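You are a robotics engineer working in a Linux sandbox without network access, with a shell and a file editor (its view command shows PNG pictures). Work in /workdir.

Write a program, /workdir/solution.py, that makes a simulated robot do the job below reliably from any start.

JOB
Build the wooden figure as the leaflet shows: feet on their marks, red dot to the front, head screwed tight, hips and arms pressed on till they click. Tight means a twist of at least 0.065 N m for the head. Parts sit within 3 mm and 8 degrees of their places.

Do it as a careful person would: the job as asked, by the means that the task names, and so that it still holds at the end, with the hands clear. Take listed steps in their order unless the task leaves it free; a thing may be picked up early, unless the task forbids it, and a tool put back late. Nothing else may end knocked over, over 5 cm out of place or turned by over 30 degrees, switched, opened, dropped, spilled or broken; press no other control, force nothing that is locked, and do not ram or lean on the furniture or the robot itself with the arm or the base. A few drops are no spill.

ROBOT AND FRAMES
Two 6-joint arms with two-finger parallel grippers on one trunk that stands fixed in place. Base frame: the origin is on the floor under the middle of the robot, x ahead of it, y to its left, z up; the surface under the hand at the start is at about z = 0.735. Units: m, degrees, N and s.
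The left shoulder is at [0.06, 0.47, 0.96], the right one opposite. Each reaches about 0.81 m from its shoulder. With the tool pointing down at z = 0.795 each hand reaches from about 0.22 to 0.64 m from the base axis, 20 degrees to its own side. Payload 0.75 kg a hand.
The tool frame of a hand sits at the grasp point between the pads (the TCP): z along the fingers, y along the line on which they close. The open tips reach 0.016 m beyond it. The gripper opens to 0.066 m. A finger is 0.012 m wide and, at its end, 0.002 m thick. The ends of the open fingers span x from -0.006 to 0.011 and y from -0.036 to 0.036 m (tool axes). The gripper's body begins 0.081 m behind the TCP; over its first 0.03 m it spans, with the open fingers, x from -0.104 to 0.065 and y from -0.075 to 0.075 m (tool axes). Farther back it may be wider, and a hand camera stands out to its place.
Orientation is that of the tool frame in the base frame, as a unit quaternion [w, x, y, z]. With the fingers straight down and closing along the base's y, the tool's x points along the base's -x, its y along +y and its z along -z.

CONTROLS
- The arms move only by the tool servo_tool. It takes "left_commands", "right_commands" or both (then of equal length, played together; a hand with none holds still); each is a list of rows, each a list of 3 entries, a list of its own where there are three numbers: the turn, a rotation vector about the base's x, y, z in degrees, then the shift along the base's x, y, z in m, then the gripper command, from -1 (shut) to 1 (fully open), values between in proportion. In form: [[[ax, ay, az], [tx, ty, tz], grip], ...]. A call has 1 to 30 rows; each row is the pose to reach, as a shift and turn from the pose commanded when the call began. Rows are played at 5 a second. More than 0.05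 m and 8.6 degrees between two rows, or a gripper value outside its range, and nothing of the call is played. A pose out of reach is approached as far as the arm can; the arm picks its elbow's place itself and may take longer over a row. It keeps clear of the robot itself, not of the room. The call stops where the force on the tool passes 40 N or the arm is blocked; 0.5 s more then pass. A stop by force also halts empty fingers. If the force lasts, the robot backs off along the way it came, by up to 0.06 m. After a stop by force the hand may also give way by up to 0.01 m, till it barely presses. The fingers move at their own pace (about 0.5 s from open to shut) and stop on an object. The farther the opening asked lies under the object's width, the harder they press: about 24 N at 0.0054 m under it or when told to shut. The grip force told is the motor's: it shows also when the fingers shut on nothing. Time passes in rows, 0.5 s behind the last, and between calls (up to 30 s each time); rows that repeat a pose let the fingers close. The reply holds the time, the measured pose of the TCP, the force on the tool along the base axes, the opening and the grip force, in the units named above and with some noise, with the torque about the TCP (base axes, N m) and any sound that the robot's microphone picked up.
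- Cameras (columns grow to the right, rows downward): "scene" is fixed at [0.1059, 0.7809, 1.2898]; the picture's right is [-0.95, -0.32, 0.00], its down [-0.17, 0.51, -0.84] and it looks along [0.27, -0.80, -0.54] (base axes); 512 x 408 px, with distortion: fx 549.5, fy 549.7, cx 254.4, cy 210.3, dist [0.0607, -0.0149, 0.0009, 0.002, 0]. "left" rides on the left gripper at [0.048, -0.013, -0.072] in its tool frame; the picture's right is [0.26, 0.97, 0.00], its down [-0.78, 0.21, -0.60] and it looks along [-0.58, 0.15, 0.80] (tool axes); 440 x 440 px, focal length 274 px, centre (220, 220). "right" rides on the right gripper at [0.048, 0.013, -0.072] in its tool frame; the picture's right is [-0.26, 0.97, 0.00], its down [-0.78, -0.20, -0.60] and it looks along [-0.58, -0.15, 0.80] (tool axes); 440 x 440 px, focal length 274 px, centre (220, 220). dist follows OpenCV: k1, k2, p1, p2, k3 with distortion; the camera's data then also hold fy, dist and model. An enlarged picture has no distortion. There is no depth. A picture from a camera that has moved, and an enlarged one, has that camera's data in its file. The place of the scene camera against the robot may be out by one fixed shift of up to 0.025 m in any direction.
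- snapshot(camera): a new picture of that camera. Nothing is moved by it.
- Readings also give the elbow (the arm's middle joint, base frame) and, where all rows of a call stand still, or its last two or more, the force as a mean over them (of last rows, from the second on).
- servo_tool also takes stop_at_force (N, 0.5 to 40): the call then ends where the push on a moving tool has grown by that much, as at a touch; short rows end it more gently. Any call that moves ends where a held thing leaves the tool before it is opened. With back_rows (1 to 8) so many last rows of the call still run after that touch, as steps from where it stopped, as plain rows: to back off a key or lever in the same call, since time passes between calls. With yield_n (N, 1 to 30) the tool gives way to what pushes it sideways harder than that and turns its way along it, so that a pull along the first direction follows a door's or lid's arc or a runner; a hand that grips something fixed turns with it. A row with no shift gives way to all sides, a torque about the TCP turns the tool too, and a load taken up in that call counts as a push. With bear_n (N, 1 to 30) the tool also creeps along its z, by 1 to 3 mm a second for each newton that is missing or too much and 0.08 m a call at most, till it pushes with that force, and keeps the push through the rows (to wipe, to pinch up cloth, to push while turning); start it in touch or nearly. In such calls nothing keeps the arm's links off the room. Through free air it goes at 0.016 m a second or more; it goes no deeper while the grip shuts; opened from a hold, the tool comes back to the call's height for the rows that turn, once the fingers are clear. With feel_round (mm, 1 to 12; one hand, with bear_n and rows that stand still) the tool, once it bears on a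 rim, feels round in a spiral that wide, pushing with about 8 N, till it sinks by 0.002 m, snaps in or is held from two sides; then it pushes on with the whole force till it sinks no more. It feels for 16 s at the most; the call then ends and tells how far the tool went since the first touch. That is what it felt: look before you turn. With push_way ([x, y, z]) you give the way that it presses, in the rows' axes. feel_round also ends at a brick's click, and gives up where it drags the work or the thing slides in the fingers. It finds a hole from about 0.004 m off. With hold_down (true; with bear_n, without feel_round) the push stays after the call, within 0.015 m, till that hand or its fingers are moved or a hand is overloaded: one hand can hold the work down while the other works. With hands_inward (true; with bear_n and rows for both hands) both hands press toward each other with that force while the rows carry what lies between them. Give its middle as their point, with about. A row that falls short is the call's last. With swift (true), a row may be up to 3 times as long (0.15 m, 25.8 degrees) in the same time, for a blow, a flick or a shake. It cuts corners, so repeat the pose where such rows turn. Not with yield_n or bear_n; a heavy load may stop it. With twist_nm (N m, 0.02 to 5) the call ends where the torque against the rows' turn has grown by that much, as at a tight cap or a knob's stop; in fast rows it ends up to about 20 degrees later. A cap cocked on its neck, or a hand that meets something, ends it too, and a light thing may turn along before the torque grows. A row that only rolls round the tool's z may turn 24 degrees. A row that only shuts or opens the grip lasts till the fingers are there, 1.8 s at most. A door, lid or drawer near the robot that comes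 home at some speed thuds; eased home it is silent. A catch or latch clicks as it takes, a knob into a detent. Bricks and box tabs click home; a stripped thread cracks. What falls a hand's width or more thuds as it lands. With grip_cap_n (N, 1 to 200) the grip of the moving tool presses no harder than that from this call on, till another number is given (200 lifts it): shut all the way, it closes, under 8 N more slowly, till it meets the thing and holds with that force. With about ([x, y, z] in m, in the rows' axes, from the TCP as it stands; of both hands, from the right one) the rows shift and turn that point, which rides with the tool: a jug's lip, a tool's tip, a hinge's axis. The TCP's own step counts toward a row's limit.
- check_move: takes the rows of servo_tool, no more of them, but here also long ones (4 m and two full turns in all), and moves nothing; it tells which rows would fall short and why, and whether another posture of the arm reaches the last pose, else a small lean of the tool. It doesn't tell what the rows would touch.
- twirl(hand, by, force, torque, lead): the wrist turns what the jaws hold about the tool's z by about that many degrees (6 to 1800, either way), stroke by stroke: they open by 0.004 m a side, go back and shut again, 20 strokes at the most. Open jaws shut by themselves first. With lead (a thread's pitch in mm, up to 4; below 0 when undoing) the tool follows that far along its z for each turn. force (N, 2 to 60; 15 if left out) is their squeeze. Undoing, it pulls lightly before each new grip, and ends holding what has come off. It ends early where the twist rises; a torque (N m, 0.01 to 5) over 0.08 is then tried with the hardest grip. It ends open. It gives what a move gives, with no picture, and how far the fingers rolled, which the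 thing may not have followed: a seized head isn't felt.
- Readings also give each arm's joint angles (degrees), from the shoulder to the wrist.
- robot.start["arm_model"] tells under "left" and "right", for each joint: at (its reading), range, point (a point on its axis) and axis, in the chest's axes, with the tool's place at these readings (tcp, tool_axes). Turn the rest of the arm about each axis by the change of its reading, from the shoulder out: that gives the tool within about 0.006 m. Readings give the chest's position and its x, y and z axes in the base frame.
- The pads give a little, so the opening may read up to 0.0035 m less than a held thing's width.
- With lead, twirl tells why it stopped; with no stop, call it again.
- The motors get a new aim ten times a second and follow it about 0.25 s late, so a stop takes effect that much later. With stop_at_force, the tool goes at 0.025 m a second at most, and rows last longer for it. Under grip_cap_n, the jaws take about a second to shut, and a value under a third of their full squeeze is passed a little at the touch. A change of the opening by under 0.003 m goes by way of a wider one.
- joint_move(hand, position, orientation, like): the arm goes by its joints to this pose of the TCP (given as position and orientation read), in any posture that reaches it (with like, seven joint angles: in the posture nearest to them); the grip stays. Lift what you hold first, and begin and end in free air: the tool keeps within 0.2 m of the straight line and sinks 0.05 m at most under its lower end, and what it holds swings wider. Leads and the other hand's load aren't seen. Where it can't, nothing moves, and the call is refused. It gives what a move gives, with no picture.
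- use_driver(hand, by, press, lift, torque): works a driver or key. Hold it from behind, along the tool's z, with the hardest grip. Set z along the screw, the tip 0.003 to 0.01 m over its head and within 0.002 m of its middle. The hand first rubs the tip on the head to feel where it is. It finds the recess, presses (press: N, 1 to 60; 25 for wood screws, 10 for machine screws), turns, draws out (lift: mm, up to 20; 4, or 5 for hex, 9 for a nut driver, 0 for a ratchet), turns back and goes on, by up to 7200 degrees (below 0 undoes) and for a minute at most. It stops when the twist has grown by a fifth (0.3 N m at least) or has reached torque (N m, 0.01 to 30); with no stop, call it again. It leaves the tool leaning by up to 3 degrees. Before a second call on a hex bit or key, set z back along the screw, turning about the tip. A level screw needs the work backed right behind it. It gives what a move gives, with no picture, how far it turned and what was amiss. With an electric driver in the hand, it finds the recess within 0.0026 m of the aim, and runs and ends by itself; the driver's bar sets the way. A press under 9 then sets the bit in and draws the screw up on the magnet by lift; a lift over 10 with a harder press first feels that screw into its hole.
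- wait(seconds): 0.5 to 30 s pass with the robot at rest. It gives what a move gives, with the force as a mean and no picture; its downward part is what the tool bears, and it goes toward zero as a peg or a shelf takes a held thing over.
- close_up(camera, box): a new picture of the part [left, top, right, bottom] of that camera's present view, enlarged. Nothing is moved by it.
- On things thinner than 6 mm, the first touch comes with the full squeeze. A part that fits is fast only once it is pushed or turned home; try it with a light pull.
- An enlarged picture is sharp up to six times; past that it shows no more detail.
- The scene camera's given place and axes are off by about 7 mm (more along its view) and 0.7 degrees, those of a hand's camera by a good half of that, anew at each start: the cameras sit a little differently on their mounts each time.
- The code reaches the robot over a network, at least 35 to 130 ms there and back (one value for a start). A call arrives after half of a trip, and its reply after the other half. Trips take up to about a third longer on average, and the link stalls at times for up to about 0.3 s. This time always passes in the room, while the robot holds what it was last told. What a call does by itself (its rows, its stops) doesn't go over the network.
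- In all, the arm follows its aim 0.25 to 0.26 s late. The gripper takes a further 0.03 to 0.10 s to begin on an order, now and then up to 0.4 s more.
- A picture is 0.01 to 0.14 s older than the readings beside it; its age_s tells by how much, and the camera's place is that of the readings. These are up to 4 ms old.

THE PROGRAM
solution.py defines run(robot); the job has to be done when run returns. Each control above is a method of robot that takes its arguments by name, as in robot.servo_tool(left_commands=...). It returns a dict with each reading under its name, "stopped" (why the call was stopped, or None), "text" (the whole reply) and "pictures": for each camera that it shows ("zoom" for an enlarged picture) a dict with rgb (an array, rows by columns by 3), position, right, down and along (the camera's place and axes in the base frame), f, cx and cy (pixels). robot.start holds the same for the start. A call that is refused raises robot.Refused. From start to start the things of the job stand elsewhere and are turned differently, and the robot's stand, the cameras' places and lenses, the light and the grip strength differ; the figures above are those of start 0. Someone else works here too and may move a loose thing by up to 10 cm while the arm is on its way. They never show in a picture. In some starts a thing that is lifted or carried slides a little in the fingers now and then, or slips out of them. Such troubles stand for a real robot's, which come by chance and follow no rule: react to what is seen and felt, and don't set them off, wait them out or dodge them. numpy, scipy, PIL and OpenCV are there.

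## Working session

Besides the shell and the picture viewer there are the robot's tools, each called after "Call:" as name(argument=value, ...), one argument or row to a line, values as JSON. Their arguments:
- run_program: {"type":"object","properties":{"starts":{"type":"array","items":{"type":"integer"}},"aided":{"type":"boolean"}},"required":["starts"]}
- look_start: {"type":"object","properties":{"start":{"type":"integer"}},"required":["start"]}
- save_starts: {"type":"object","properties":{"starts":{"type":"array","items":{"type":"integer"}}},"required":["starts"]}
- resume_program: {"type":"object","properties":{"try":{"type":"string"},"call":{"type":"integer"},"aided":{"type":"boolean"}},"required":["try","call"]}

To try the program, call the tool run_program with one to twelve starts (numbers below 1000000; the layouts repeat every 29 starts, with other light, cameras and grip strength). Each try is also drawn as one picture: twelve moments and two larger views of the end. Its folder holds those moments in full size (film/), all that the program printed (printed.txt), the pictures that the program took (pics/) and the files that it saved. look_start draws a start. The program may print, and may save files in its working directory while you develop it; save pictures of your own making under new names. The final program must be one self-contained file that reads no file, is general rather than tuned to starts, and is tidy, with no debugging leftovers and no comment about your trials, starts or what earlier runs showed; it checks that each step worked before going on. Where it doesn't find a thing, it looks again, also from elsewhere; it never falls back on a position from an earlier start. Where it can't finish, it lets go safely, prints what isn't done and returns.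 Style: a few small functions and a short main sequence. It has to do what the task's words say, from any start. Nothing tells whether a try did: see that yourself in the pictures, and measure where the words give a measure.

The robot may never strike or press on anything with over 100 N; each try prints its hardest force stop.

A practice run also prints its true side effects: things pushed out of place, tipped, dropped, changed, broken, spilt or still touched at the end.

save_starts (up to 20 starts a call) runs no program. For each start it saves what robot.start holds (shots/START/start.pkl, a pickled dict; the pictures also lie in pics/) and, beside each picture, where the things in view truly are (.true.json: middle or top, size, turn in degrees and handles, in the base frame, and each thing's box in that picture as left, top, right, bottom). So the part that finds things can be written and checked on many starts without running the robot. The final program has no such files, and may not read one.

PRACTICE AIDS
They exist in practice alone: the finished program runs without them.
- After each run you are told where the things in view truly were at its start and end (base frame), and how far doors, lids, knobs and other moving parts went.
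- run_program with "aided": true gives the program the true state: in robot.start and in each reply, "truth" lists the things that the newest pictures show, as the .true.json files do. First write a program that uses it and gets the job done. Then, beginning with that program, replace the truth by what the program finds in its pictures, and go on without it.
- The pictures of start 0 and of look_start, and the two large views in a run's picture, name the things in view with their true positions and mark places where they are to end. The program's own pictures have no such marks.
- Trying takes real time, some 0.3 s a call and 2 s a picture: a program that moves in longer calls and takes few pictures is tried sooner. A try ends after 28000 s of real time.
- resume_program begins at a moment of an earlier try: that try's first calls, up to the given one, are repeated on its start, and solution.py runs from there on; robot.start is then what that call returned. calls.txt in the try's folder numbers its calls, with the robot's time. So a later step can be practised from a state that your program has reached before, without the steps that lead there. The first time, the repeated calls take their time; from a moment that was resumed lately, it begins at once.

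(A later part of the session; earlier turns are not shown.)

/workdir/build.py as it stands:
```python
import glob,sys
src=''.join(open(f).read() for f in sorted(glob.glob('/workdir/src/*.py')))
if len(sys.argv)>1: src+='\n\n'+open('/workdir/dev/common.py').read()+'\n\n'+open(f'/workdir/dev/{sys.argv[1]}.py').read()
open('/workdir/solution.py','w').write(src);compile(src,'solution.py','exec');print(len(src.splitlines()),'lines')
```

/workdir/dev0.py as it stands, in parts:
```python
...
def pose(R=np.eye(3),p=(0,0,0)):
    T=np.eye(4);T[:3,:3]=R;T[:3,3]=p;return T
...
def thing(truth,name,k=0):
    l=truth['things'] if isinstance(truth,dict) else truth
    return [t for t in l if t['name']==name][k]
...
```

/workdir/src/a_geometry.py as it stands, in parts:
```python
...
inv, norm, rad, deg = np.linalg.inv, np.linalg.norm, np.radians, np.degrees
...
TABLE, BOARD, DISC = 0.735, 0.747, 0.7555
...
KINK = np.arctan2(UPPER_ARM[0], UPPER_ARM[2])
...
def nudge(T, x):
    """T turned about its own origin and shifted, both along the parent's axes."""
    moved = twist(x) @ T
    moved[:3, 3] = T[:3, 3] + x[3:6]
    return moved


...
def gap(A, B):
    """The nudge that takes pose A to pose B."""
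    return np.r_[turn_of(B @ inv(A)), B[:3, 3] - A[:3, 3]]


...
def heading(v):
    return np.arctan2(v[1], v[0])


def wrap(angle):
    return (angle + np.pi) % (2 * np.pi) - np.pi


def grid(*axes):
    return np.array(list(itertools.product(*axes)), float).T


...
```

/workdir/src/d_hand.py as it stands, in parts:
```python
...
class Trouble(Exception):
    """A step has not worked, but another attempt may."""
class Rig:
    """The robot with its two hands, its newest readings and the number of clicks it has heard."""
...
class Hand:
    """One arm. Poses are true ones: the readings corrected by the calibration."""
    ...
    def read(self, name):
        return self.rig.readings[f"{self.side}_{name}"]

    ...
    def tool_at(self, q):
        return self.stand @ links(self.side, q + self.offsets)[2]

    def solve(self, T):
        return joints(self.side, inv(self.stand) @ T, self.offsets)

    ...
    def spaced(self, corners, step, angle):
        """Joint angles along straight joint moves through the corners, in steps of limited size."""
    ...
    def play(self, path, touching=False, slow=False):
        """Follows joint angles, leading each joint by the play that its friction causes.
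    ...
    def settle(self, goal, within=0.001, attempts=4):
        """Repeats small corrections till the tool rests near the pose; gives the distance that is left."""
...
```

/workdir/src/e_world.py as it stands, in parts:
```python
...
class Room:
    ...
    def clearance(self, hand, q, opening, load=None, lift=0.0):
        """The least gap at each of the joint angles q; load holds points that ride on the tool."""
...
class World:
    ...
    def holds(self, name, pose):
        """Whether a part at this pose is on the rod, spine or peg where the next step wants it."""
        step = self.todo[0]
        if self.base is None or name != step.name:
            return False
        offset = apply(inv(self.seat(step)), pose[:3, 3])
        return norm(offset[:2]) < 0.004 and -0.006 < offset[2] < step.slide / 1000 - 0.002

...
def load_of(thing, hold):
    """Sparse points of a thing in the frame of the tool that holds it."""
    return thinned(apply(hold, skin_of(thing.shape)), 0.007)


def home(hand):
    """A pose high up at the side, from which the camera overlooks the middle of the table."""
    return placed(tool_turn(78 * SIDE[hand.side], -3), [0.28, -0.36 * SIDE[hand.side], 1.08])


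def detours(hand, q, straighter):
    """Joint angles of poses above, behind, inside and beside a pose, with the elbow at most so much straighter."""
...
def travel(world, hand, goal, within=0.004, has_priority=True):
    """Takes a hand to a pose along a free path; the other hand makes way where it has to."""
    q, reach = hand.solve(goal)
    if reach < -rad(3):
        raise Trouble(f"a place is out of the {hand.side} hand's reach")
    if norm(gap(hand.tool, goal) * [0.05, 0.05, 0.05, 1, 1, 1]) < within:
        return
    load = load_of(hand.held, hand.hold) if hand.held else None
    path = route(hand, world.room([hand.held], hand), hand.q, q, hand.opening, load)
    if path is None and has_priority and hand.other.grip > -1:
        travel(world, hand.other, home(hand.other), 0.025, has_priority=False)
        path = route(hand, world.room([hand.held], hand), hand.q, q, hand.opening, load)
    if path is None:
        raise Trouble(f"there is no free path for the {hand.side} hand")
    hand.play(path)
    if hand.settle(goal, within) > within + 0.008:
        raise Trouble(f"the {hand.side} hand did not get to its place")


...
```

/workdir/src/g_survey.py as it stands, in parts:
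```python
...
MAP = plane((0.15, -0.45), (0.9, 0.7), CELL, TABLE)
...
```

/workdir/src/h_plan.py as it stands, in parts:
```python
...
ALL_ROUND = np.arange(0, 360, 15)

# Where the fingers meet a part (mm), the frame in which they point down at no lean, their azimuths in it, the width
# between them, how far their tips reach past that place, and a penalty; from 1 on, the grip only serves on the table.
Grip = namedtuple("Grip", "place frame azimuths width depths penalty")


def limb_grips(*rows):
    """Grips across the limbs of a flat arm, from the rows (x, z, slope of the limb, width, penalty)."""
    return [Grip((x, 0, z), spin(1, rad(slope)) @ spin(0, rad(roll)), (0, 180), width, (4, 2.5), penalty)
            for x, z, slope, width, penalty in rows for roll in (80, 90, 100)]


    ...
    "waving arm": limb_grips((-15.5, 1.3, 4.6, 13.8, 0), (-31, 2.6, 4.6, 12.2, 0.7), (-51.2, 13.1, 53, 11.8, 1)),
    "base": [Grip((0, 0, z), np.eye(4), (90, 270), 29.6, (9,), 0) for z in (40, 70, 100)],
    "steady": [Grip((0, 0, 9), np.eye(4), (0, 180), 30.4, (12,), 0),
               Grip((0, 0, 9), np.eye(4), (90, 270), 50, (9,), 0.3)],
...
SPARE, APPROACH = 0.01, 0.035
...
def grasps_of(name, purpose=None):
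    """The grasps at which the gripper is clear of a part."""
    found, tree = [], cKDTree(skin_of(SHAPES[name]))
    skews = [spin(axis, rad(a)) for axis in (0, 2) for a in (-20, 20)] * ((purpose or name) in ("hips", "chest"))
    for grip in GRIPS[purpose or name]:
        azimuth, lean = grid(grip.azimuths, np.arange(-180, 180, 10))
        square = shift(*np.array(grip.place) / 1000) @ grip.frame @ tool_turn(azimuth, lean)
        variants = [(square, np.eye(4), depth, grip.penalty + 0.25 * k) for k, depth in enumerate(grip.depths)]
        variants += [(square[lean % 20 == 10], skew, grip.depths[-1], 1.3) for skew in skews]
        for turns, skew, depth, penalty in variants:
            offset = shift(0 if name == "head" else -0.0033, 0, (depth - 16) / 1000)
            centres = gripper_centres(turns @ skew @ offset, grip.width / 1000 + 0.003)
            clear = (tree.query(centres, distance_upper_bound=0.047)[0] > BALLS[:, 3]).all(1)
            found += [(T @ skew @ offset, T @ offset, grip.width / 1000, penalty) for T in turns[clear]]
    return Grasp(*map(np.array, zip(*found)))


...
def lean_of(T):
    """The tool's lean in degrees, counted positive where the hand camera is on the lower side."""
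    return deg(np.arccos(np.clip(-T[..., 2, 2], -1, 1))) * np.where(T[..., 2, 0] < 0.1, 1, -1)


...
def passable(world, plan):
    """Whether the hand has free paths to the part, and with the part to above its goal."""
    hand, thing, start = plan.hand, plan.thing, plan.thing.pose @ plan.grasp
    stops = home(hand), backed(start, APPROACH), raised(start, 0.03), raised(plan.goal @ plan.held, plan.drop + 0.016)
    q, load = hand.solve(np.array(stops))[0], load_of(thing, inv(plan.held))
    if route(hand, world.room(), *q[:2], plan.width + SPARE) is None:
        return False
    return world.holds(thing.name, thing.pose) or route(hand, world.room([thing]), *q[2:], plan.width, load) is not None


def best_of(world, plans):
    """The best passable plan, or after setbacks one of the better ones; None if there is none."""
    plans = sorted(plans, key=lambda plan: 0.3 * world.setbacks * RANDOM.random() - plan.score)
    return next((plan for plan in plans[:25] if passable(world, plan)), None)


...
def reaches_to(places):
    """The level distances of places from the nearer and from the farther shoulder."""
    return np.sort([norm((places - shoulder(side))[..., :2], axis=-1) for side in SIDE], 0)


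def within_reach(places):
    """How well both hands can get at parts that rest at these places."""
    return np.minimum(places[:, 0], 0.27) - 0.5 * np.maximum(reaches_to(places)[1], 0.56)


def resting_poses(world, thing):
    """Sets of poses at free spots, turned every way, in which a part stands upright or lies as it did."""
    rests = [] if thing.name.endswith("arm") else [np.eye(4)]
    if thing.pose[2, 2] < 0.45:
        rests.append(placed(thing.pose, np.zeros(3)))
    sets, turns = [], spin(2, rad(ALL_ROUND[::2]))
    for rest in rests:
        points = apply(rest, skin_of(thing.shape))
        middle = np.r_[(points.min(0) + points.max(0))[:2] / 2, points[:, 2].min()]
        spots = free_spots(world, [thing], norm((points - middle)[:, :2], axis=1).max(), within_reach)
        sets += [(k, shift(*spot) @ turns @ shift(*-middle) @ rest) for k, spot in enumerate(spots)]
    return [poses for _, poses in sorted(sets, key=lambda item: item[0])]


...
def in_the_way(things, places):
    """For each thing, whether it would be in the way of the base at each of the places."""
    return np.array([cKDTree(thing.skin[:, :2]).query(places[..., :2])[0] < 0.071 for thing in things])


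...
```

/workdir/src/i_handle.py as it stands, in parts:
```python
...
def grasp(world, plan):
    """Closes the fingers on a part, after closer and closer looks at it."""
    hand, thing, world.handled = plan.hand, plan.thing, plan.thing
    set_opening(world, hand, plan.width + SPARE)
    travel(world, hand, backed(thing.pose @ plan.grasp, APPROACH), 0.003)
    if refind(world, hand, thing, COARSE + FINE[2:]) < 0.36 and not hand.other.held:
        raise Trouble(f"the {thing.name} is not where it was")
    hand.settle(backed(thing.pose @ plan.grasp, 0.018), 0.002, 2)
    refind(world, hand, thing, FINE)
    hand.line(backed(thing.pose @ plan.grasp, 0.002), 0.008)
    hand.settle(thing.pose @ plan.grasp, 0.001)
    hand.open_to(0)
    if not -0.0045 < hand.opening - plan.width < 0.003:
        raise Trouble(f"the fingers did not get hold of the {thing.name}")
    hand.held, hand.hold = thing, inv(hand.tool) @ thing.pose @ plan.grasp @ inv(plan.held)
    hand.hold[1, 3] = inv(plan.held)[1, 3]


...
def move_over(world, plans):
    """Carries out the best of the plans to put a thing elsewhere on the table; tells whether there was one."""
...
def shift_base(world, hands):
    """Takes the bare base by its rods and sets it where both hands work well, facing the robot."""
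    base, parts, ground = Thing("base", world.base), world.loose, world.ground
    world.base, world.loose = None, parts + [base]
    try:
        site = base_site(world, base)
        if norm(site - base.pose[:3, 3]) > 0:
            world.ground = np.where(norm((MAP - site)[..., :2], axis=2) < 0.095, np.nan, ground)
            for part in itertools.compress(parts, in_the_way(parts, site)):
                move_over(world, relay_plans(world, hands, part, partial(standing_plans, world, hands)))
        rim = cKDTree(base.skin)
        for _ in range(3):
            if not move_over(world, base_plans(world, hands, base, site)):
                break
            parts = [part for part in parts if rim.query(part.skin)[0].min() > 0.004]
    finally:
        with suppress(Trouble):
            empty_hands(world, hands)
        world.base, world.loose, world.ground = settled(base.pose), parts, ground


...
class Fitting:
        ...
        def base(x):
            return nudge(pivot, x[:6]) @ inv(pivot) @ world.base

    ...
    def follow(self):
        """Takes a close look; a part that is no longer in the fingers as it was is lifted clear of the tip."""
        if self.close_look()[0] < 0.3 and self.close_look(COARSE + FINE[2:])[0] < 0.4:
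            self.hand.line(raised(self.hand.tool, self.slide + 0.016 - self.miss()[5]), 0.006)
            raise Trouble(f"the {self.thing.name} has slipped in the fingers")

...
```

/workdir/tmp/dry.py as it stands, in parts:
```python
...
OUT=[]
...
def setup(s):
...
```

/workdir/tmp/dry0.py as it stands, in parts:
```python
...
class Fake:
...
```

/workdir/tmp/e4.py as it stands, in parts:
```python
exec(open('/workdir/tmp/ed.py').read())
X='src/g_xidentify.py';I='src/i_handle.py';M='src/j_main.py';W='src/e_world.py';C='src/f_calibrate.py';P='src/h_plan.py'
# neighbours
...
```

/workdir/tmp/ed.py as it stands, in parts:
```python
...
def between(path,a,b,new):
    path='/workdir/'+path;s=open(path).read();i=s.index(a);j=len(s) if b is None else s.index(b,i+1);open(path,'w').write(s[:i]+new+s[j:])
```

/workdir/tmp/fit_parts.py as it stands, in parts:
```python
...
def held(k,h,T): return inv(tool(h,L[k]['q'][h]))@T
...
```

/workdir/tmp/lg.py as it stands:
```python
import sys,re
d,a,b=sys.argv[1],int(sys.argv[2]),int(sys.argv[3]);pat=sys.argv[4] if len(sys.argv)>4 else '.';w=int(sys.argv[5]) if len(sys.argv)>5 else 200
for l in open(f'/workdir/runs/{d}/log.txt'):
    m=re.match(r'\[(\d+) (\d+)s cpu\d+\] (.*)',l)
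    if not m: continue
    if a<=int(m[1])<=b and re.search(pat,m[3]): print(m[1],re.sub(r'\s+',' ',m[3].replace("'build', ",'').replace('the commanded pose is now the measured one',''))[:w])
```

```bash
cd /workdir && cat src/g_xidentify.py
```

```text
# ---------------------------------------------------------------- telling which part rests where, and how

REVERSIBLE = ("waist", "neck")
COMPASS = np.float32(rings([(0, 1)], count=16)[:, :2])


@cache
def key_points(name):
    """The middle of a part's wood, and about it: its outermost points, points all over it, and points on its metal."""
    wood, metal = (np.vstack([lump.skin for lump in SHAPES[name] if lump.kind == kind] + [np.zeros((0, 3))])
                   for kind in ("wood", "metal"))
    groups = thinned(wood[(wood @ ball(1).T).argmax(0)], 0.002), thinned(wood, 0.012), thinned(metal, 0.012)
    return wood.mean(0), *(np.float32(points - wood.mean(0)) for points in groups)


def likeness(images, name, poses):
    """How well a part with its middle at each of the poses explains the wood and the thin things in the pictures."""
    score = 0
    for view, wood, thin, blur in images:
        seen = np.float32(inv(view.camera) @ poses)
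        corners, skin, metal = (view.project(apply(seen, points)) for points in key_points(name)[1:])
        rim = np.take_along_axis(corners, (COMPASS @ np.float32(corners).transpose(0, 2, 1)).argmax(2)[..., None], 1)
        edge = sample(wood, rim - blur * COMPASS) - sample(wood, rim + blur * COMPASS)
        score += edge.mean(1) + 0.5 * sample(wood, skin).mean(1)
        score += sample(thin, metal).mean(1) if metal.size else 0
    return score


def thin_things(view, scale):
    """Where a picture with so many pixels to the metre shows something as thin as a rod."""
    detail = cv2.absdiff(view.rgb, cv2.medianBlur(view.rgb, int(0.016 * scale) | 1)).max(2)
    return soft(detail / 25 - 0.8) * ~view.masked


def guesses(views, spot, names):
    """For each kind of part the pose at a spot that looks likeliest, bred from random ones."""
    scales, stages = [view.f / norm(view.camera[:3, 3] - spot) for view in views], []
    thins = list(map(thin_things, views, scales))
    for size, keep in ((0.004, 40), (0.003, 30), (0.002, 20), (0.0015, 12), (0.001, 8), (0.001, 1)):
        stages.append((size, keep, [(view, *(cv2.GaussianBlur(np.float32(image), (0, 0), size * scale)
                                             for image in (view.woodenness / 100, thin)), size * scale)
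                                    for view, thin, scale in zip(views, thins, scales)]))
    for name in names:
        middle, corners, _, metal = key_points(name)
        tilt = RANDOM.choice([0, 20, 40, 60, 90, 90, 90, 180], 1000)
        roll = RANDOM.integers(0, 12, 1000) * 30
        if name.endswith("arm"):
            tilt[200:], roll[200:] = 90, roll[200:] // 180 * 180
        poses = spin(2, RANDOM.uniform(0, 7, 1000)) @ spin(0, rad(tilt)) @ spin(2, rad(roll))
        lift = np.outer(-apply(poses, corners)[..., 2].min(1), UP)
        poses = placed(poses, spot + lift + RANDOM.normal(0, [0.004, 0.004, 0], (1000, 3)))
        for size, keep, images in stages:
            best = poses[np.argsort(-likeness(images, name, poses))[:keep]]
            steps = RANDOM.normal(0, [size / 4 / np.vstack([corners, metal]).std()] * 3 + [size / 2] * 3, (240, 6))
            poses = np.array([*best, *map(nudge, itertools.cycle(best), steps)])
        yield Thing(name, best[0] @ shift(*-middle))


def pivoted(thing, turn):
    """The same part, turned about the middle of its wood; the turn is given in its own axes."""
    middle = shift(*key_points(thing.name)[0])
    return Thing(thing.name, thing.pose @ middle @ turn @ inv(middle))


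def flipped(thing, axis):
    return pivoted(thing, spin(axis, np.pi))


def explained(views, thing, others=()):
    """The area of wood, less that of other things, which a part covers in the pictures beside some other parts."""
    total = 0.0
    for view in views:
        mask = np.zeros(view.size[::-1], np.uint8)
        for part in (thing, *others):
            for X in (apply(inv(view.camera) @ part.pose, lump.points) for lump in part.shape if lump.kind == "wood"):
                if X[:, 2].min() > 0.01:
                    paint(mask, view.project(X), int(part is thing))
        total += view.woodenness[mask > 0].sum() * (norm(view.camera[:3, 3] - thing.middle) / view.f) ** 2
    return total


def share(support):
    """The share of an outline that was found in the pictures."""
    good, total = np.sum(support, 0)
    return good / max(total, 25)


def shifted_scene(views, things, slips):
    """The bodies in each view, with each camera shifted across its line of sight by two of the slips."""
    return [view.bodies(things, view.camera @ shift(*slip, 0)) for view, slip in zip(views, slips.reshape(-1, 2))]


def refine(world, views, thing, spread, reaches):
    """Fits a part's pose to pictures, which may each be shifted a little; gives the share of its outline found."""
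    centre, around = shift(*thing.middle), world.background([thing])

    def moved(x):
        return nudge(centre, x) @ inv(centre) @ thing.pose

    def scene(x):
        return shifted_scene(views, [(thing.shape, moved(x))] + around, x[6:])

    result = fit(views, scene, np.r_[spread, [0.001 if views[1:] else 1e-6] * 2 * len(views)], reaches)
    thing.pose = moved(result.x)
    return share([support[0] for support in result.support])


def dot_evidence(views, chest):
    """Above 0 where the pictures show the red dot on the chest's front, below 0 where they show that it is not."""
    patch, seen = apply(chest.pose, box((-0.002, 0, 0.002), (0.0145,), (0.0245, 0.0267, 0.029))), [0.0]
    for view in views:
        if unit(view.camera[:3, 3] - patch[4]) @ chest.pose[:3, 1] > 0.3 and view.sees(patch[4]):
            seen.append(sample(view.classes("red", "wood"), view.pixels(patch[None])).mean((0, 1)) @ [3, -1])
    return sum(seen)


def dot_balance(views, chest):
    return dot_evidence(views, chest) - dot_evidence(views, flipped(chest, 2))


def toe_turn(views, shin, others=()):
    """The turn about its own axis that lays a shin's foot best over the wood in the pictures."""
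    angles = rad(np.arange(-180, 180, 5))
    return max(angles, key=lambda angle: explained(views, Thing("shin", shin.pose @ spin(2, angle)), others))


def rested(thing, down):
    """The part as it rests on the ground, on the face that bears it best of those that look about that way."""
    middle = key_points(thing.name)[0]
    faces = ConvexHull(np.vstack([lump.points for lump in thing.shape]) - middle).equations
    *normal, depth = faces[np.where(faces[:, :3] @ down > np.cos(rad(15)), faces[:, 3], -1).argmax()]
    axis = np.cross(normal, -thing.pose[2, :3])
    thing = pivoted(thing, twist(np.r_[unit(axis) * np.arctan2(norm(axis), -thing.pose[2, :3] @ normal), 0, 0, 0]))
    lowest = apply(thing.pose, middle)[2] + depth
    return Thing(thing.name, raised(thing.pose, min((floor - lowest for floor in (TABLE, BOARD, DISC)), key=abs)))


def identify(world, views, spot, names):
    """The part that suits a spot best, and the share of its outline that is found."""
    found, reaches = {}, [0.006, 0.004, 0.003, 0.002, 0.001, 0.0007]

    def trial(thing):
        if max(found.values(), default=0) < 0.68:
            found[thing] = refine(world, views, thing, [0.15] * 3 + [0.004] * 3, reaches)

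    for guess in sorted(guesses(views, spot, names), key=lambda thing: -explained(views, thing))[:3]:
        for axis in {"head": [0], "thigh": [0], "hips": [0], "chest": [0, 1]}.get(guess.name, []):
            trial(flipped(guess, axis))
        trial(guess)
    for _ in range(10 * (max(found.values()) > 0.15)):
        thing = max(found, key=found.get)
        trial(pivoted(thing, twist(np.r_[RANDOM.normal(0, 0.011 / np.ptp(thing.skin, axis=0).max(), 3), 0, 0, 0])))
    best = max(found, key=found.get)
    if best.name == "shin":
        best, found = Thing("shin", best.pose @ spin(2, toe_turn(views, best))), {}
        trial(best)
    for down, bonus in [(-best.pose[2, :3], 0.08)] + [(-UP, 0.12)] * (best.name in REVERSIBLE):
        thing = rested(best, down)
        found[thing] = refine(world, views, thing, [1e-5, 1e-5, 0.1, 0.004, 0.004, 1e-6], reaches[2:]) + bonus
    thing, score = max(found.items(), key=lambda item: item[1])
    score -= 0.12 * (thing.name.endswith("arm") and abs(thing.pose[2, 1]) < 0.8)
    if thing.name == "chest":
        evidence = dot_balance(views, thing)
        return thing if evidence > 0 else flipped(thing, 2), score * (abs(evidence) > 0.6)
    return flipped(thing, 0) if thing.name in REVERSIBLE and thing.pose[2, 2] < 0 else thing, score


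def close_views(views, spot):
    """One picture from each of the places that show a spot best."""
    views = [view for view in views if view.sees(spot + 0.01 * UP)]
    views.sort(key=lambda view: norm(view.pixels(spot + 0.025 * UP) - view.size / 2))
    return [view for k, view in enumerate(views) if all(norm(view.camera - v.camera) > 0.01 for v in views[:k])][:6]


def missing_parts(world):
    names = [step.name for step in world.todo]
    for thing in world.loose:
        names.remove(thing.name)
    return names


def adopt_parts(world, views, spots):
    """Adds to the loose parts those missing ones that the pictures show at the spots."""
    names = sorted(set(missing_parts(world)))
    found = []
    for spot in spots:
        shown = close_views(views, spot)
        for attempt in range(3 * (len(shown) > 1)):
            found.append(identify(world, shown, spot, names))
            if not 0.25 < found[-1][1] < 0.72 - 0.06 * attempt:
                break
    for thing, score in sorted(found, key=lambda f: -f[1]):
        apart = all(np.median(cKDTree(other.skin).query(thing.skin)[0]) > 0.006 for other in world.loose)
        if score > (0.38 if thing.name == "chest" else 0.5) and apart and thing.name in missing_parts(world):
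            world.loose.append(thing)


def fence_off(world, spots, height):
    """Takes whatever rests at the spots as an obstacle of that height."""
    world.fixed = np.vstack([world.fixed] + [spots + z * UP for z in np.arange(0, height, 0.01)])


def survey(world, hands):
    """Finds the things on the table and, as far as they can be seen, the parts that are not yet on the figure."""
    wide, close = [], []
    for attempt in range(4):
        if attempt != 1:
            world.fixed = ceiling()
            area = plane((0.2, -0.32), (0.67, 0.43), 0.04, TABLE).reshape(-1, 3)
            wide += [hand.look() for hand, _ in visit(world, covering_views(world, hands, area, 6 if attempt else 11))]
        map_table(world, wide)
        world.loose = [thing for thing in world.loose if attempt or explained(wide, thing) >= 0]
        spots = wooden_spots(world, wide)
        fence_off(world, spots, 0.11)
        needed = len(spots) and missing_parts(world)
        for hand, points in visit(world, covering_views(world, hands, spots + 0.025 * UP, 12) if needed else []):
            wide.append(hand.look())
            close += [hand.look(point, 0.06) for point in points]
        adopt_parts(world, close, spots)
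        if not missing_parts(world):
            return map_table(world, wide)
    map_table(world, wide)
    fence_off(world, wooden_spots(world, wide), 0.03)


def inspect(world, hands):
    """Finds the figure anew, and the next step's part too if that is already on it."""
    step, sightings, views = world.todo[0], [], []
    untouched = [thing for thing in world.loose if thing is not world.handled and thing.name != step.name]
    world.fixed, world.loose = ceiling(), untouched
    afar = next(filter(None, (find_base(world, hand, world.base[:3, 3]) for hand in hands)), None)
    world.base = settled((afar or search_base(world, hands)[1])[0])
    world.loose = untouched + [Thing(step.name, world.seat(step))]
    points = np.array([world.base[:3, 3], world.loose[-1].middle])
    for hand, _ in visit(world, covering_views(world, hands, points, 5)):
        sightings += [found[0] for found in [find_base(world, hand, points[0])] if found]
        views.append(hand.look(points[1], 0.075))
    if sightings:
        world.base = settled(min(sightings, key=lambda a: sum(norm(a - b) for b in sightings)))
    world.loose, seated = untouched, Thing(step.name, world.seat(step))
    angles = [toe_turn(views, seated, world.figure + untouched)] if step.name == "shin" else [0]
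    turns = spin(2, rad([0, 90, 180, 270]) if step.name == "chest" else angles)
    heights = (0.002, 0.041) if step.name == "chest" else (0.002,)
    spread, reaches = [0.01, 0.01, 0.2, 0.001, 0.001, 0.004], [0.005, 0.003, 0.002, 0.001, 0.0007]
    options = [Thing(step.name, raised(seated.pose @ turn, height)) for height in heights for turn in turns]
    found = {thing: refine(world, views, thing, spread, reaches) for thing in options}
    thing = max(found, key=lambda thing: found[thing] + 0.05 * (step.name == "chest") * dot_balance(views, thing))
    if found[thing] > 0.4 and explained(views, thing) > 0:
        world.loose.append(thing)
        if step.name in SLIDING and norm(gap(world.seat(step), thing.pose)[3:]) < 0.003:
            world.finish(thing)
```

```bash
cd /workdir && cat tmp/ed.py && cat > tmp/e70.py <<'EOF'
exec(open('/workdir/tmp/ed.py').read())
between('src/d_hand.py','    def line(self, goal, step','    def settle(self', '''    def straight(self, q, goal, step):
        """Joint angles that lead the tool from where it is at q straight to a pose; None if the arm cannot follow."""
        start = self.tool_at(q)
        way = gap(start, goal)
        count = int(max(norm(way[3:]) / step, norm(way[:3]) / (8 * step))) + 1
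        path, room = self.solve(np.array([nudge(start, way * k / count) for k in range(1, count + 1)]))
        return path if room.min() > -rad(4) and abs(np.diff(np.vstack([q, path]), axis=0)).max() < 1 else None

    def line(self, goal, step=0.012, touching=False):
        """Moves the tool straight to a pose."""
        path = self.straight(self.q, goal, step)
        if path is None:
            raise Trouble(f"the {self.side} hand cannot reach that far")
        self.play(path, touching)

''')
between('src/e_world.py','def route(hand, room','def travel(world', '''def level_leg(hand, a, b):
    """Joint angles from a to b along a straight line of the tool; None if that stretches the arm too far."""
    q = hand.straight(a, hand.tool_at(b), 0.01)
    return q if q is not None and q[:, 2].min() > min(a[2], b[2], rad(68)) - rad(8) else None


def route(hand, room, start, goal, opening, thing=None, hold=None):
    """The shortest of a few paths that keeps a margin, save near its ends, or None. The base is carried level."""
    load, level = load_of(thing, hold) if thing else None, thing and thing.name == "base"
    ends, rest = np.array([start, goal]), hand.solve(home(hand))[0]
    at_ends, places = room.clearance(hand, ends, opening, load), hand.tool_at(ends)[:, :3, 3]
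    checked = {}

    def least_gap(q):
        away, gaps = norm(hand.tool_at(q)[:, None, :3, 3] - places, axis=2), room.clearance(hand, q, opening, load)
        return gaps[gaps <= (np.minimum(at_ends, 0.012) - 0.002 + 0.2 * away).min(1)].min(initial=1)

    def clear(a, b, margin):
        key = a.tobytes() + b.tobytes()
        if key not in checked:
            q = level_leg(hand, a, b) if level else hand.spaced([a, b], 0.014, 5)
            checked[key] = 0 if q is None else least_gap(q)
        return checked[key] > margin

    def choices(margin, straighter):
        yield [start, goal]
        first, last = ([q] + [d for d in detours(hand, q, straighter) if clear(q, d, margin)] for q in ends)
        found = [[start, a, *middle, b, goal] for a in first for b in last
                 for middle in ([[]] if level else [[], [rest], [(a + b + rest) / 3]])]
        yield from sorted(found, key=lambda c: (abs(np.diff(c, axis=0)) * [3, 3, 2, 1, 1, 0.7]).max(1).sum())

    for margin, straighter in ((0.02, 4), (0.009, 4), (0.009, 90), (0.003, 4), (0.003, 90))[level is True:]:
        for corners in choices(margin, straighter):
            if all(clear(a, b, margin) for a, b in itertools.pairwise(corners)):
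                legs = [level_leg(hand, a, b) for a, b in itertools.pairwise(corners)] if level else [corners[1:]]
                return hand.spaced(np.vstack([start, *legs]), 0.028, 6)


''')
EOF
python3 - <<'EOF'
print(open('/workdir/tmp/ed.py').read())
EOF
```

```text
def sub(path,a,b,n=1):
    path='/workdir/'+path;s=open(path).read();assert s.count(a)>=1,(path,a);open(path,'w').write(s.replace(a,b) if n==0 else s.replace(a,b,n))
def between(path,a,b,new):
    path='/workdir/'+path;s=open(path).read();i=s.index(a);j=len(s) if b is None else s.index(b,i+1);open(path,'w').write(s[:i]+new+s[j:])
def sub(path,a,b,n=1):
    path='/workdir/'+path;s=open(path).read();assert s.count(a)>=1,(path,a);open(path,'w').write(s.replace(a,b) if n==0 else s.replace(a,b,n))
def between(path,a,b,new):
    path='/workdir/'+path;s=open(path).read();i=s.index(a);j=len(s) if b is None else s.index(b,i+1);open(path,'w').write(s[:i]+new+s[j:])
```

```bash
cd /workdir && sed -i 's/, (0.003, 90))\[level is True:\]:/, (0.003, 90)):/' tmp/e70.py && cat >> tmp/e70.py <<'EOF'
sub('src/e_world.py','''    load = load_of(hand.held, hand.hold) if hand.held else None
    path = route(hand, world.room([hand.held], hand), hand.q, q, hand.opening, load)
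''','''    path = route(hand, world.room([hand.held], hand), hand.q, q, hand.opening, hand.held, hand.hold)
''')
sub('src/e_world.py','hand.q, q, hand.opening, load)','hand.q, q, hand.opening, hand.held, hand.hold)')
between('src/h_plan.py','    q, load = hand.solve(np.array(stops))[0]','def best_of','''    q = hand.solve(np.array(stops))[0]
    if route(hand, world.room(), *q[:2], plan.width + SPARE) is None:
        return False
    return (world.holds(thing.name, thing.pose)
            or route(hand, world.room([thing]), *q[2:], plan.width, thing, inv(plan.held)) is not None)


''')
between('src/h_plan.py','# Where the fingers meet a part','def limb_grips','''# Where the fingers meet a part (mm), the frame in which they point down at no lean, their azimuths in it, the width
# between them, how far their tips reach past that place, a penalty (from 1 on, the grip only serves on the table),
# and how far they may lean. Leaning fingers let the base's two rods twist out of them, but not a single rod.
Grip = namedtuple("Grip", "place frame azimuths width depths penalty lean", defaults=[180])


''')
sub('src/h_plan.py','''    "base": [Grip((0, 0, z), np.eye(4), (90, 270), 29.6, (9,), 0) for z in (40, 70, 100)],
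''','''    "base": [Grip((0, 0, z), np.eye(4), (90, 270), 29.6, (9,), 0, 30) for z in (40, 70, 100)]
            + [Grip((x, 0, z), np.eye(4), ALL_ROUND[::2], 3.6, (10,), 0.5, 70) for x in (13, -13) for z in (70, 100)],
''')
sub('src/h_plan.py','grid(grip.azimuths, np.arange(-180, 180, 10))','grid(grip.azimuths, np.arange(-grip.lean, min(grip.lean + 1, 180), 10))')
between('src/h_plan.py','def within_reach','def resting_poses','''def parking(world, places):
    """How well both hands can get at parts that rest at these places, and how safe these are from the table's edge."""
    sides = ConvexHull(MAP[np.isfinite(world.ground), :2]).equations
    brink = -(places[:, :2] @ sides[:, :2].T + sides[:, 2]).max(1)
    return np.minimum(places[:, 0], 0.27) - 0.5 * np.maximum(reaches_to(places)[1], 0.56) + 3 * np.minimum(brink, 0.06)


''')
sub('src/h_plan.py','axis=1).max(), within_reach)','axis=1).max(), partial(parking, world))')
between('src/i_handle.py','        if norm(site - base.pose[:3, 3]) > 0:','                move_over(world, relay_plans','''        if norm(site - base.pose[:3, 3]) > 0:
            way = np.linspace(site, base.pose[:3, 3], 8, endpoint=False)
            world.ground = np.where(cKDTree(way[:, :2]).query(MAP[..., :2])[0] < 0.095, np.nan, ground)
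            for part in itertools.compress(parts, in_the_way(parts, way).any(1)):
''')
sub('src/i_handle.py','    if not -0.0045 < hand.opening - plan.width < 0.003:','    if not max(plan.width - 0.0045, 0.0012) < hand.opening < plan.width + 0.003:')
EOF
python3 tmp/e70.py && python3 build.py full && cat tmp/lib.py | head -20 && grep -n "route(" src/*.py && cat > tmp/t41.py <<'EOF'
exec(open('/workdir/tmp/dry.py').read().split("if __name__")[0])
_p=pick
def pick(world,plan):
    if plan.thing.name=='base':
        b=[deg(plan.hand.solve(T@plan.grasp)[0][2]-KINK) for T in (plan.thing.pose,plan.goal)]
        OUT.append(f"[w{plan.width*1e3:.0f} lean {lean_of(plan.thing.pose@plan.grasp):.0f} z{plan.grasp[2,3]:.2f} bend {b[0]:.0f}->{b[1]:.0f}]")
    return _p(world,plan)
_play=Hand.play
def play2(self,path,*k):
    if self.held and self.held.name=='base' and len(path)>8:
        P=self.tool_at(np.array(path))@self.hold
        OUT.append('m%.0f h%.0f t%.0f q5 %.0f n%d'%(deg(np.min(np.array(path)[:,2])-KINK),(P[:,2,3].max()-DISC)*1e3,deg(np.arccos(min(1,P[:,2,2].min()))),deg(np.array(path)[:,4].min()),len(path)))
    _play(self,path,*k)
Hand.play=play2
for s in map(int,sys.argv[1:]):
    rig=Rig(Fake());H=rig.hands;w=setup(s);OUT.clear();t0=time.time()
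    OUT.append('(%.2f,%.2f,%.0f) n%.3f'%(*w.base[:2,3],deg(wrap(heading(w.base[:,0])-np.pi/2)),reaches_to(w.base[:3,3])[0]))
    try: shift_base(w,H)
    except Trouble as e: OUT.append(f'!!{e}!!')
    print(s,'%.0fs'%(time.time()-t0),' '.join(OUT),flush=True)
EOF
(timeout 550 python3 tmp/t41.py 13 15 25 21 4 18 17 9 10 24 27 > tmp/o1.txt 2>&1 & timeout 550 python3 tmp/t41.py 0 1 2 3 5 6 7 8 11 12 14 16 19 20 22 23 26 28 > tmp/o2.txt 2>&1; wait); cat tmp/o1.txt tmp/o2.txt
```

```text
2466 lines
import glob,pickle,sys
exec(''.join(open(f).read() for f in sorted(glob.glob('/workdir/src/*.py'))))
np.set_printoptions(precision=2,suppress=True,linewidth=200)
def load(path):
    data,truth=pickle.load(open(path,'rb'))[:2];views=[]
    for side,d,poses in data:
        v=View.__new__(View);v.__dict__.update(d)
        if v.f<280: v.cast=colour_cast(v.rgb)
        v.fingers=list(zip(PLAIN_FINGERS,poses[:2]));v.other_hand=[(s,v.camera@T) for s,T in zip(PLAIN_FINGERS+[GRIPPER_BODY],poses[2:])];views.append(v)
    return views,truth
def sheet(ims,cols,scale=1,path='/workdir/tmp/m.png'):
    ims=[cv2.resize(np.ascontiguousarray(i),None,fx=scale,fy=scale,interpolation=cv2.INTER_AREA) for i in ims];ims+=[ims[0]*0]*(-len(ims)%cols)
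    cv2.imwrite(path,np.vstack([np.hstack(ims[k:k+cols]) for k in range(0,len(ims),cols)])[...,::-1])
exec(open('/workdir/dev/common.py').read().split('def fdebug')[0].split("def tr(name)")[1].split('\n',3)[3])
STARTS=(0,1,3,4,5,6,11,13,18,19,21)
def tworld(truth):
    w=World();truth_world(w,truth);return w
def overlay(view,bodies,step=5):
    im=view.rgb.copy()
    for r in visible_edges(view,bodies,step):
src/e_world.py:218:def route(hand, room, start, goal, opening, thing=None, hold=None):
src/e_world.py:257:    path = route(hand, world.room([hand.held], hand), hand.q, q, hand.opening, hand.held, hand.hold)
src/e_world.py:260:        path = route(hand, world.room([hand.held], hand), hand.q, q, hand.opening, hand.held, hand.hold)
src/h_plan.py:176:    if route(hand, world.room(), *q[:2], plan.width + SPARE) is None:
src/h_plan.py:179:            or route(hand, world.room([thing]), *q[2:], plan.width, thing, inv(plan.held)) is not None)
src/h_plan.py:308:            if route(observer, world.room([hand.held], observer), observer.q, q[k], observer.opening) is not None:
13 24s (0.55,0.07,-96) n0.626 shi>L4.3 che>L4.6 [w4 lean 40 z0.08 bend 68->76] bas>L2.2(0.38,0.08,-15 n0.505) m63 h80 t0 q5 22 n34
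15 2s (0.43,-0.03,95) n0.579 [w30 lean 30 z0.05 bend 64->83] bas>R4.0(0.34,-0.05,0 n0.503) m67 h30 t0 q5 22 n29
25 5s (0.36,0.03,89) n0.534 [w4 lean 30 z0.08 bend 87->81] bas>L3.9(0.34,0.05,0 n0.504) m80 h29 t0 q5 24 n26
21 28s (0.48,-0.01,-46) n0.625 shi>R4.6 wav>L4.4 [w4 lean 40 z0.08 bend 69->86] bas>R3.5(0.32,-0.04,0 n0.500) m65 h80 t0 q5 34 n28
4 18s (0.51,0.09,178) n0.590 thi>L4.6 wai>L4.0 che>R4.5 [w30 lean 20 z0.05 bend 54->59] bas>L2.3(0.32,0.04,15 n0.503) m49 h80 t0 q5 46 n42
18 6s (0.47,0.08,-79) n0.566 nec>L4.5 [w30 lean 30 z0.05 bend 73->83] bas>L4.1(0.35,0.06,0 n0.505) m75 h29 t0 q5 21 n26
17 3s (0.36,0.01,95) n0.549 [w4 lean 30 z0.08 bend 80->81] bas>L3.8(0.34,0.05,0 n0.504) m80 h30 t0 q5 24 n28
9 7s (0.40,0.03,-81) n0.556 [w30 lean 30 z0.05 bend 78->82] bas>L4.3(0.34,0.05,0 n0.504) m79 h29 t0 q5 21 n25
10 3s (0.28,0.13,-87) n0.404 [w30 lean 20 z0.11 bend 108->102] bas>L2.9(0.28,0.13,0 n0.404) m100 h29 t0 q5 34 n19
24 7s (0.31,-0.02,-84) n0.515 [w4 lean 20 z0.08 bend 83->79] bas>R3.9(0.31,-0.03,0 n0.504) m78 h29 t0 q5 38 n19
27 33s (0.47,0.09,-88) n0.562 shi>L4.6 [w30 lean 30 z0.05 bend 70->86] bas>L4.2(0.31,0.05,0 n0.486) m73 h30 t0 q5 20 n28
0 4s (0.33,0.13,7) n0.434 [w30 lean 20 z0.11 bend 94->90] bas>L4.3(0.30,0.09,0 n0.449)
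1 1s (0.36,0.09,0) n0.488
2 6s (0.42,0.09,2) n0.524 [w30 lean 30 z0.05 bend 80->87] bas>L4.4(0.33,0.07,0 n0.486) m81 h29 t0 q5 45 n10
3 4s (0.34,0.12,1) n0.447 [w30 lean 20 z0.11 bend 93->87] bas>L4.6(0.30,0.08,0 n0.460)
5 5s (0.32,0.14,3) n0.423 [w30 lean 20 z0.11 bend 98->93] bas>L4.1(0.30,0.10,0 n0.439)
6 20s (0.39,0.08,-0) n0.507 shi>L4.1 [w30 lean 30 z0.05 bend 85->83] bas>L4.3(0.35,0.06,0 n0.505)
7 8s (0.41,0.07,2) n0.536 [w30 lean 30 z0.05 bend 76->85] bas>L3.6(0.37,0.08,0 n0.501)
8 5s (0.39,0.03,6) n0.549 [w30 lean 30 z0.05 bend 67->86] bas>L3.4(0.37,0.08,0 n0.497)
11 11s (0.39,0.04,0) n0.543 wai>R4.5 [w30 lean 30 z0.05 bend 72->82] bas>L4.2(0.34,0.05,0 n0.504)
12 2s (0.37,0.08,-3) n0.499
14 8s (0.40,0.03,-10) n0.556 [w30 lean 30 z0.05 bend 73->83] bas>L4.1(0.35,0.06,0 n0.505)
16 5s (0.43,0.14,-5) n0.499 [w30 lean 20 z0.05 bend 85->79] bas>L3.6(0.38,0.08,0 n0.505) m79 h29 t0 q5 42 n9
19 28s (0.39,-0.01,0) n0.559 shi>L3.5 [w30 lean 30 z0.05 bend 66->83] bas>R4.0(0.34,-0.05,0 n0.503)
20 3s (0.38,0.08,3) n0.507 [w30 lean 30 z0.05 bend 83->85] bas>L4.4(0.34,0.06,0 n0.494)
22 2s (0.37,0.08,5) n0.499
23 11s (0.38,-0.02,2) n0.554 thi>L4.7 [w30 lean 30 z0.05 bend 69->89] bas>R4.2(0.32,-0.07,0 n0.479)
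26 4s (0.38,0.09,6) n0.498 [w30 lean 20 z0.05 bend 80->84] bas>L4.5(0.32,0.07,0 n0.483)
28 4s (0.36,-0.03,3) n0.538 [w30 lean 30 z0.05 bend 74->81] bas>R4.2(0.32,-0.04,0 n0.505)
```

```bash
cd /workdir && grep -h TROUBLE runs/030_*/log.txt | cut -c1-170; python3 tmp/lg.py 030_start44 515 900 'best_of|TROUBLE|adopt|find_base|grasp|refind|CHECKPOINT' 170 | head -70
```

```text
[222 298s cpu80] TROUBLE the base does not rest as it was put down ['keep_trying', 'build', 'build', 'shift_base', 'move_over'] TRUE base[0.367, 0.088] y-46.0 
[212 278s cpu87] TROUBLE the left hand was stopped: stopped in row 25 (left hand): the held thing left the tool; the commanded pose is now the measured one ['move_over', 
[439 612s cpu132] TROUBLE the base does not rest as it was put down ['keep_trying', 'build', 'build', 'shift_base', 'move_over'] TRUE base[0.369, 0.07] y-163.0 
[751 1107s cpu185] TROUBLE the shin is nowhere to be seen ['keep_trying', 'build', 'build', 'carry_out', 'fetch'] TRUE base[0.369, 0.071] y-89.0 shi(12,9,28 y-1 t0)
[824 1257s cpu202] TROUBLE the shin is nowhere to be seen ['keep_trying', 'build', 'build', 'carry_out', 'fetch'] TRUE base[0.369, 0.071] y-89.0 shi(12,9,28 y-1 t0)
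[912 1422s cpu220] TROUBLE the shin is nowhere to be seen ['keep_trying', 'build', 'build', 'carry_out', 'fetch'] TRUE base[0.369, 0.071] y-89.0 shi(12,9,28 y-1 t0)
[184 217s cpu100] TROUBLE the base does not rest as it was put down ['keep_trying', 'build', 'build', 'shift_base', 'move_over'] TRUE base[0.322, 0.066] y67.0 
[521 650s cpu135] TROUBLE there is no way to bring the waist to the figure ['keep_trying', 'build', 'build', 'carry_out', 'fetch'] TRUE base[0.373, 0.096] y-76.0 shi(-13,
[657 857s cpu174] TROUBLE the waist is not where it was ['build', 'carry_out', 'fetch', 'pick', 'grasp'] TRUE base[0.373, 0.096] y-76.0 shi(-13,9,28 y2 t0) thi(14,1,84 y-
[945 1223s cpu206] TROUBLE the fingers did not get hold of the head ['build', 'carry_out', 'fetch', 'pick', 'grasp'] TRUE base[0.373, 0.096] y-76.0 shi(-13,9,28 y2 t0) th
[382 492s cpu85] TROUBLE the fingers did not get hold of the hips ['build', 'carry_out', 'fetch', 'pick', 'grasp'] TRUE base[0.355, 0.063] y-88.0 shi(-13,9,28 y0 t0) thi(
[196 259s cpu57] TROUBLE the base does not rest as it was put down ['keep_trying', 'build', 'build', 'shift_base', 'move_over'] TRUE base[0.338, 0.049] y-165.0 
521 CHECKPOINT step5 521
521 best_of none of 0
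521 best_of none of 0
521 best_of none of 0
521 best_of none of 0
521 TROUBLE there is no way to bring the waist to the figure ['keep_trying', 'carry_out', 'fetch'] TRUE base[0.373, 0.096] y-76.0 shi(-13,9,28 y2 t0) thi(14,1,84 y-50 t0) shi
521 CHECKPOINT clear 521
527 find_base left NOT FOUND
528 find_base right [-1.16 0.05 -2.18 0.42 -2.91 -2.4 ]
532 find_base left [-0.15 -0.15 1.11 0.37 2.67 0.83]
535 find_base left [-0.07 0.18 1.16 -1.41 3.3 0.82]
538 find_base left [ 0.55 0.48 1.43 -1.83 3.45 -0.28]
541 find_base left [ 0.39 0.1 2.05 -0.23 4.49 0.97]
545 find_base right [-0.65 -0.47 1.35 1.07 3.57 0.05]
546 CHECKPOINT survey 546
634 adopt spots 7 missing [] odd []
634 CHECKPOINT step5 634
634 best_of none of 0
634 best_of none of 0
634 best_of none of 0
634 best_of none of 0
634 best_of chest right score 3.97 at [ 0.59 -0.21 0.77] lean 20->20 goal [ 0.4 -0.06 0.73]
638 refind chest 0.36 [ 0.04 -0.02 -0.13 1.5 -1.79 0.2 ]
640 refind chest 0.42 [ 0.03 -0.02 -0.45 -0.52 -0.12 0.34]
646 grasp chest width 26.4/29.2 hold err [ 0.11 -0.16 0.06 1. 0. 2.35] skew 0
655 refind chest 0.74 [-0.03 0.02 -0.85 -2.25 -0.98 -0.21]
655 best_of waist right score 2.96 at [ 0.66 -0.17 0.74] lean 40->40 goal [0.38 0.1 0.9 ]
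657 refind waist 0.33 [ 0.01 -0.04 -0.09 10.64 -2.63 0.78]
657 TROUBLE the waist is not where it was ['carry_out', 'fetch', 'pick', 'grasp'] TRUE base[0.373, 0.096] y-76.0 shi(-13,9,28 y2 t0) thi(14,1,84 y-50 t0) shi(13,9,28 y0 t0) t
657 CHECKPOINT clear 657
659 find_base left [ 0.31 0.22 0.43 0.25 0.83 -1.02]
661 find_base left [-0.13 -0.26 -0.35 1.15 -1.39 0.82]
664 find_base left [-0.08 0.29 -0.31 0.69 -1.13 -0.25]
667 find_base left [-0.17 0.16 -0.57 0.1 -0.91 0.52]
670 find_base left [ 1.03 0.33 -0.58 -0.43 0.67 0.04]
675 find_base right [-0.74 -0.34 -0.23 1.26 -0.34 0.03]
676 CHECKPOINT survey 676
716 adopt spots 1 missing [] odd []
716 CHECKPOINT step5 716
716 best_of waist right score 2.86 at [ 0.66 -0.17 0.74] lean 40->40 goal [0.38 0.1 0.9 ]
720 refind waist 0.42 [-0. -0.05 -0. 7.69 -2.36 0.6 ]
722 refind waist 0.37 [-0.01 -0.02 0.1 0.88 1.15 0.19]
728 grasp waist width 21.6/24.0 hold err [-0.3 0.41 -0. 4.17 0. 0.15] skew 0
732 find_base left [ 0.21 0.3 0.59 -1.69 0.21 -0.5 ]
770 CHECKPOINT step6 770
770 best_of none of 0
770 best_of none of 0
770 best_of chest right score 4.46 at [ 0.39 -0.06 0.76] lean 10->10 goal [ 0.4 -0.06 0.73]
775 refind chest 0.71 [ 0.01 -0. -0.07 0.45 0.52 0.15]
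778 refind chest 0.7 [ 0.04 -0.01 0.2 0.02 -0.07 0.14]
784 grasp chest width 27.1/29.2 hold err [ 0.07 -0.2 0.08 -2.47 0. -0.57] skew 0
793 refind chest 0.82 [-0. 0. -0.26 -0.8 0.33 0.25]
793 best_of chest left score 4.46 at [ 0.4 -0.06 0.76] lean 30->30 goal [0.38 0.11 0.91]
800 refind chest 0.57 [-0. 0.05 0.81 -0.01 -3.08 0.14]
803 refind chest 0.56 [ 0.03 0.03 -0.29 0.11 -0.14 -0.12]
806 grasp chest width 27.4/29.2 hold err [0.15 0.13 0. 1.32 0. 0.29] skew 0
813 find_base right NOT FOUND
841 CHECKPOINT step7 841
841 best_of neck right score 3.02 at [ 0.35 -0.14 0.74] lean 30->30 goal [0.38 0.1 0.95]
846 refind neck 0.8 [ 0.01 0. -0.03 -1.49 4.63 0.58]
849 refind neck 0.77 [ 0.01 0. 0.02 0.52 -0.83 0.37]
855 grasp neck width 12.7/14.0 hold err [-0.34 0.14 0.11 -2.07 0. 2.13] skew 0
858 find_base left [ 0.34 0.34 0.29 -1.01 2.14 -1.24]
```

```bash
cd /workdir && grep -n -B8 -A3 "TROUBLE" runs/030_start47/log.txt | cut -c1-220
```

```text
91-[365 464s cpu80] lower -0.004 miss [-0.06  0.32 -0.18 -0.81 -0.23 -0.46]
92-[369 467s cpu81] measure [0.81 0.63] miss [ 0.28  0.15  0.   -0.53  0.97 -0.52] hips [0. 0. 0.] chest [0. 0. 0.]
93-[369 467s cpu81] check OK thigh miss [ 0.28  0.15  0.   -0.53  0.97 -0.52] TRUE base[0.355, 0.063] y-88.0 shi(-13,9,28 y0 t0) thi(-13,0,84 y-157 t0) shi(13,9,28 y2 t0) thi(13,-0,84 y-47 t0)
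94-[369 467s cpu81] CHECKPOINT step4 369
95-[369 467s cpu81] best_of none of 0
96-[369 467s cpu85] best_of hips right score 11.15 at [ 0.58 -0.12  0.77] lean -24->-46 goal [0.27 0.04 0.83] HANDOVER
97-[374 484s cpu85] refind hips 0.85 [ 0.01  0.01  0.04 -1.05 -1.28  0.02]
98-[376 485s cpu85] refind hips 0.84 [-0.05 -0.03 -0.31 -0.27 -0.25  0.01]
99:[382 492s cpu85] TROUBLE the fingers did not get hold of the hips ['build', 'carry_out', 'fetch', 'pick', 'grasp'] TRUE base[0.355, 0.063] y-88.0 shi(-13,9,28 y0 t0) thi(-13,0,84 y-157 t0) shi(13,9,28 y2 t0) thi(13,-0
100-[382 492s cpu85] CHECKPOINT clear 382
101-[386 499s cpu86] find_base left [ 0.14  0.09 -1.54 -1.25  0.27 -0.91]
102-[389 507s cpu86] find_base left [-0.22  0.06  0.02  0.83 -0.01  0.35]
```

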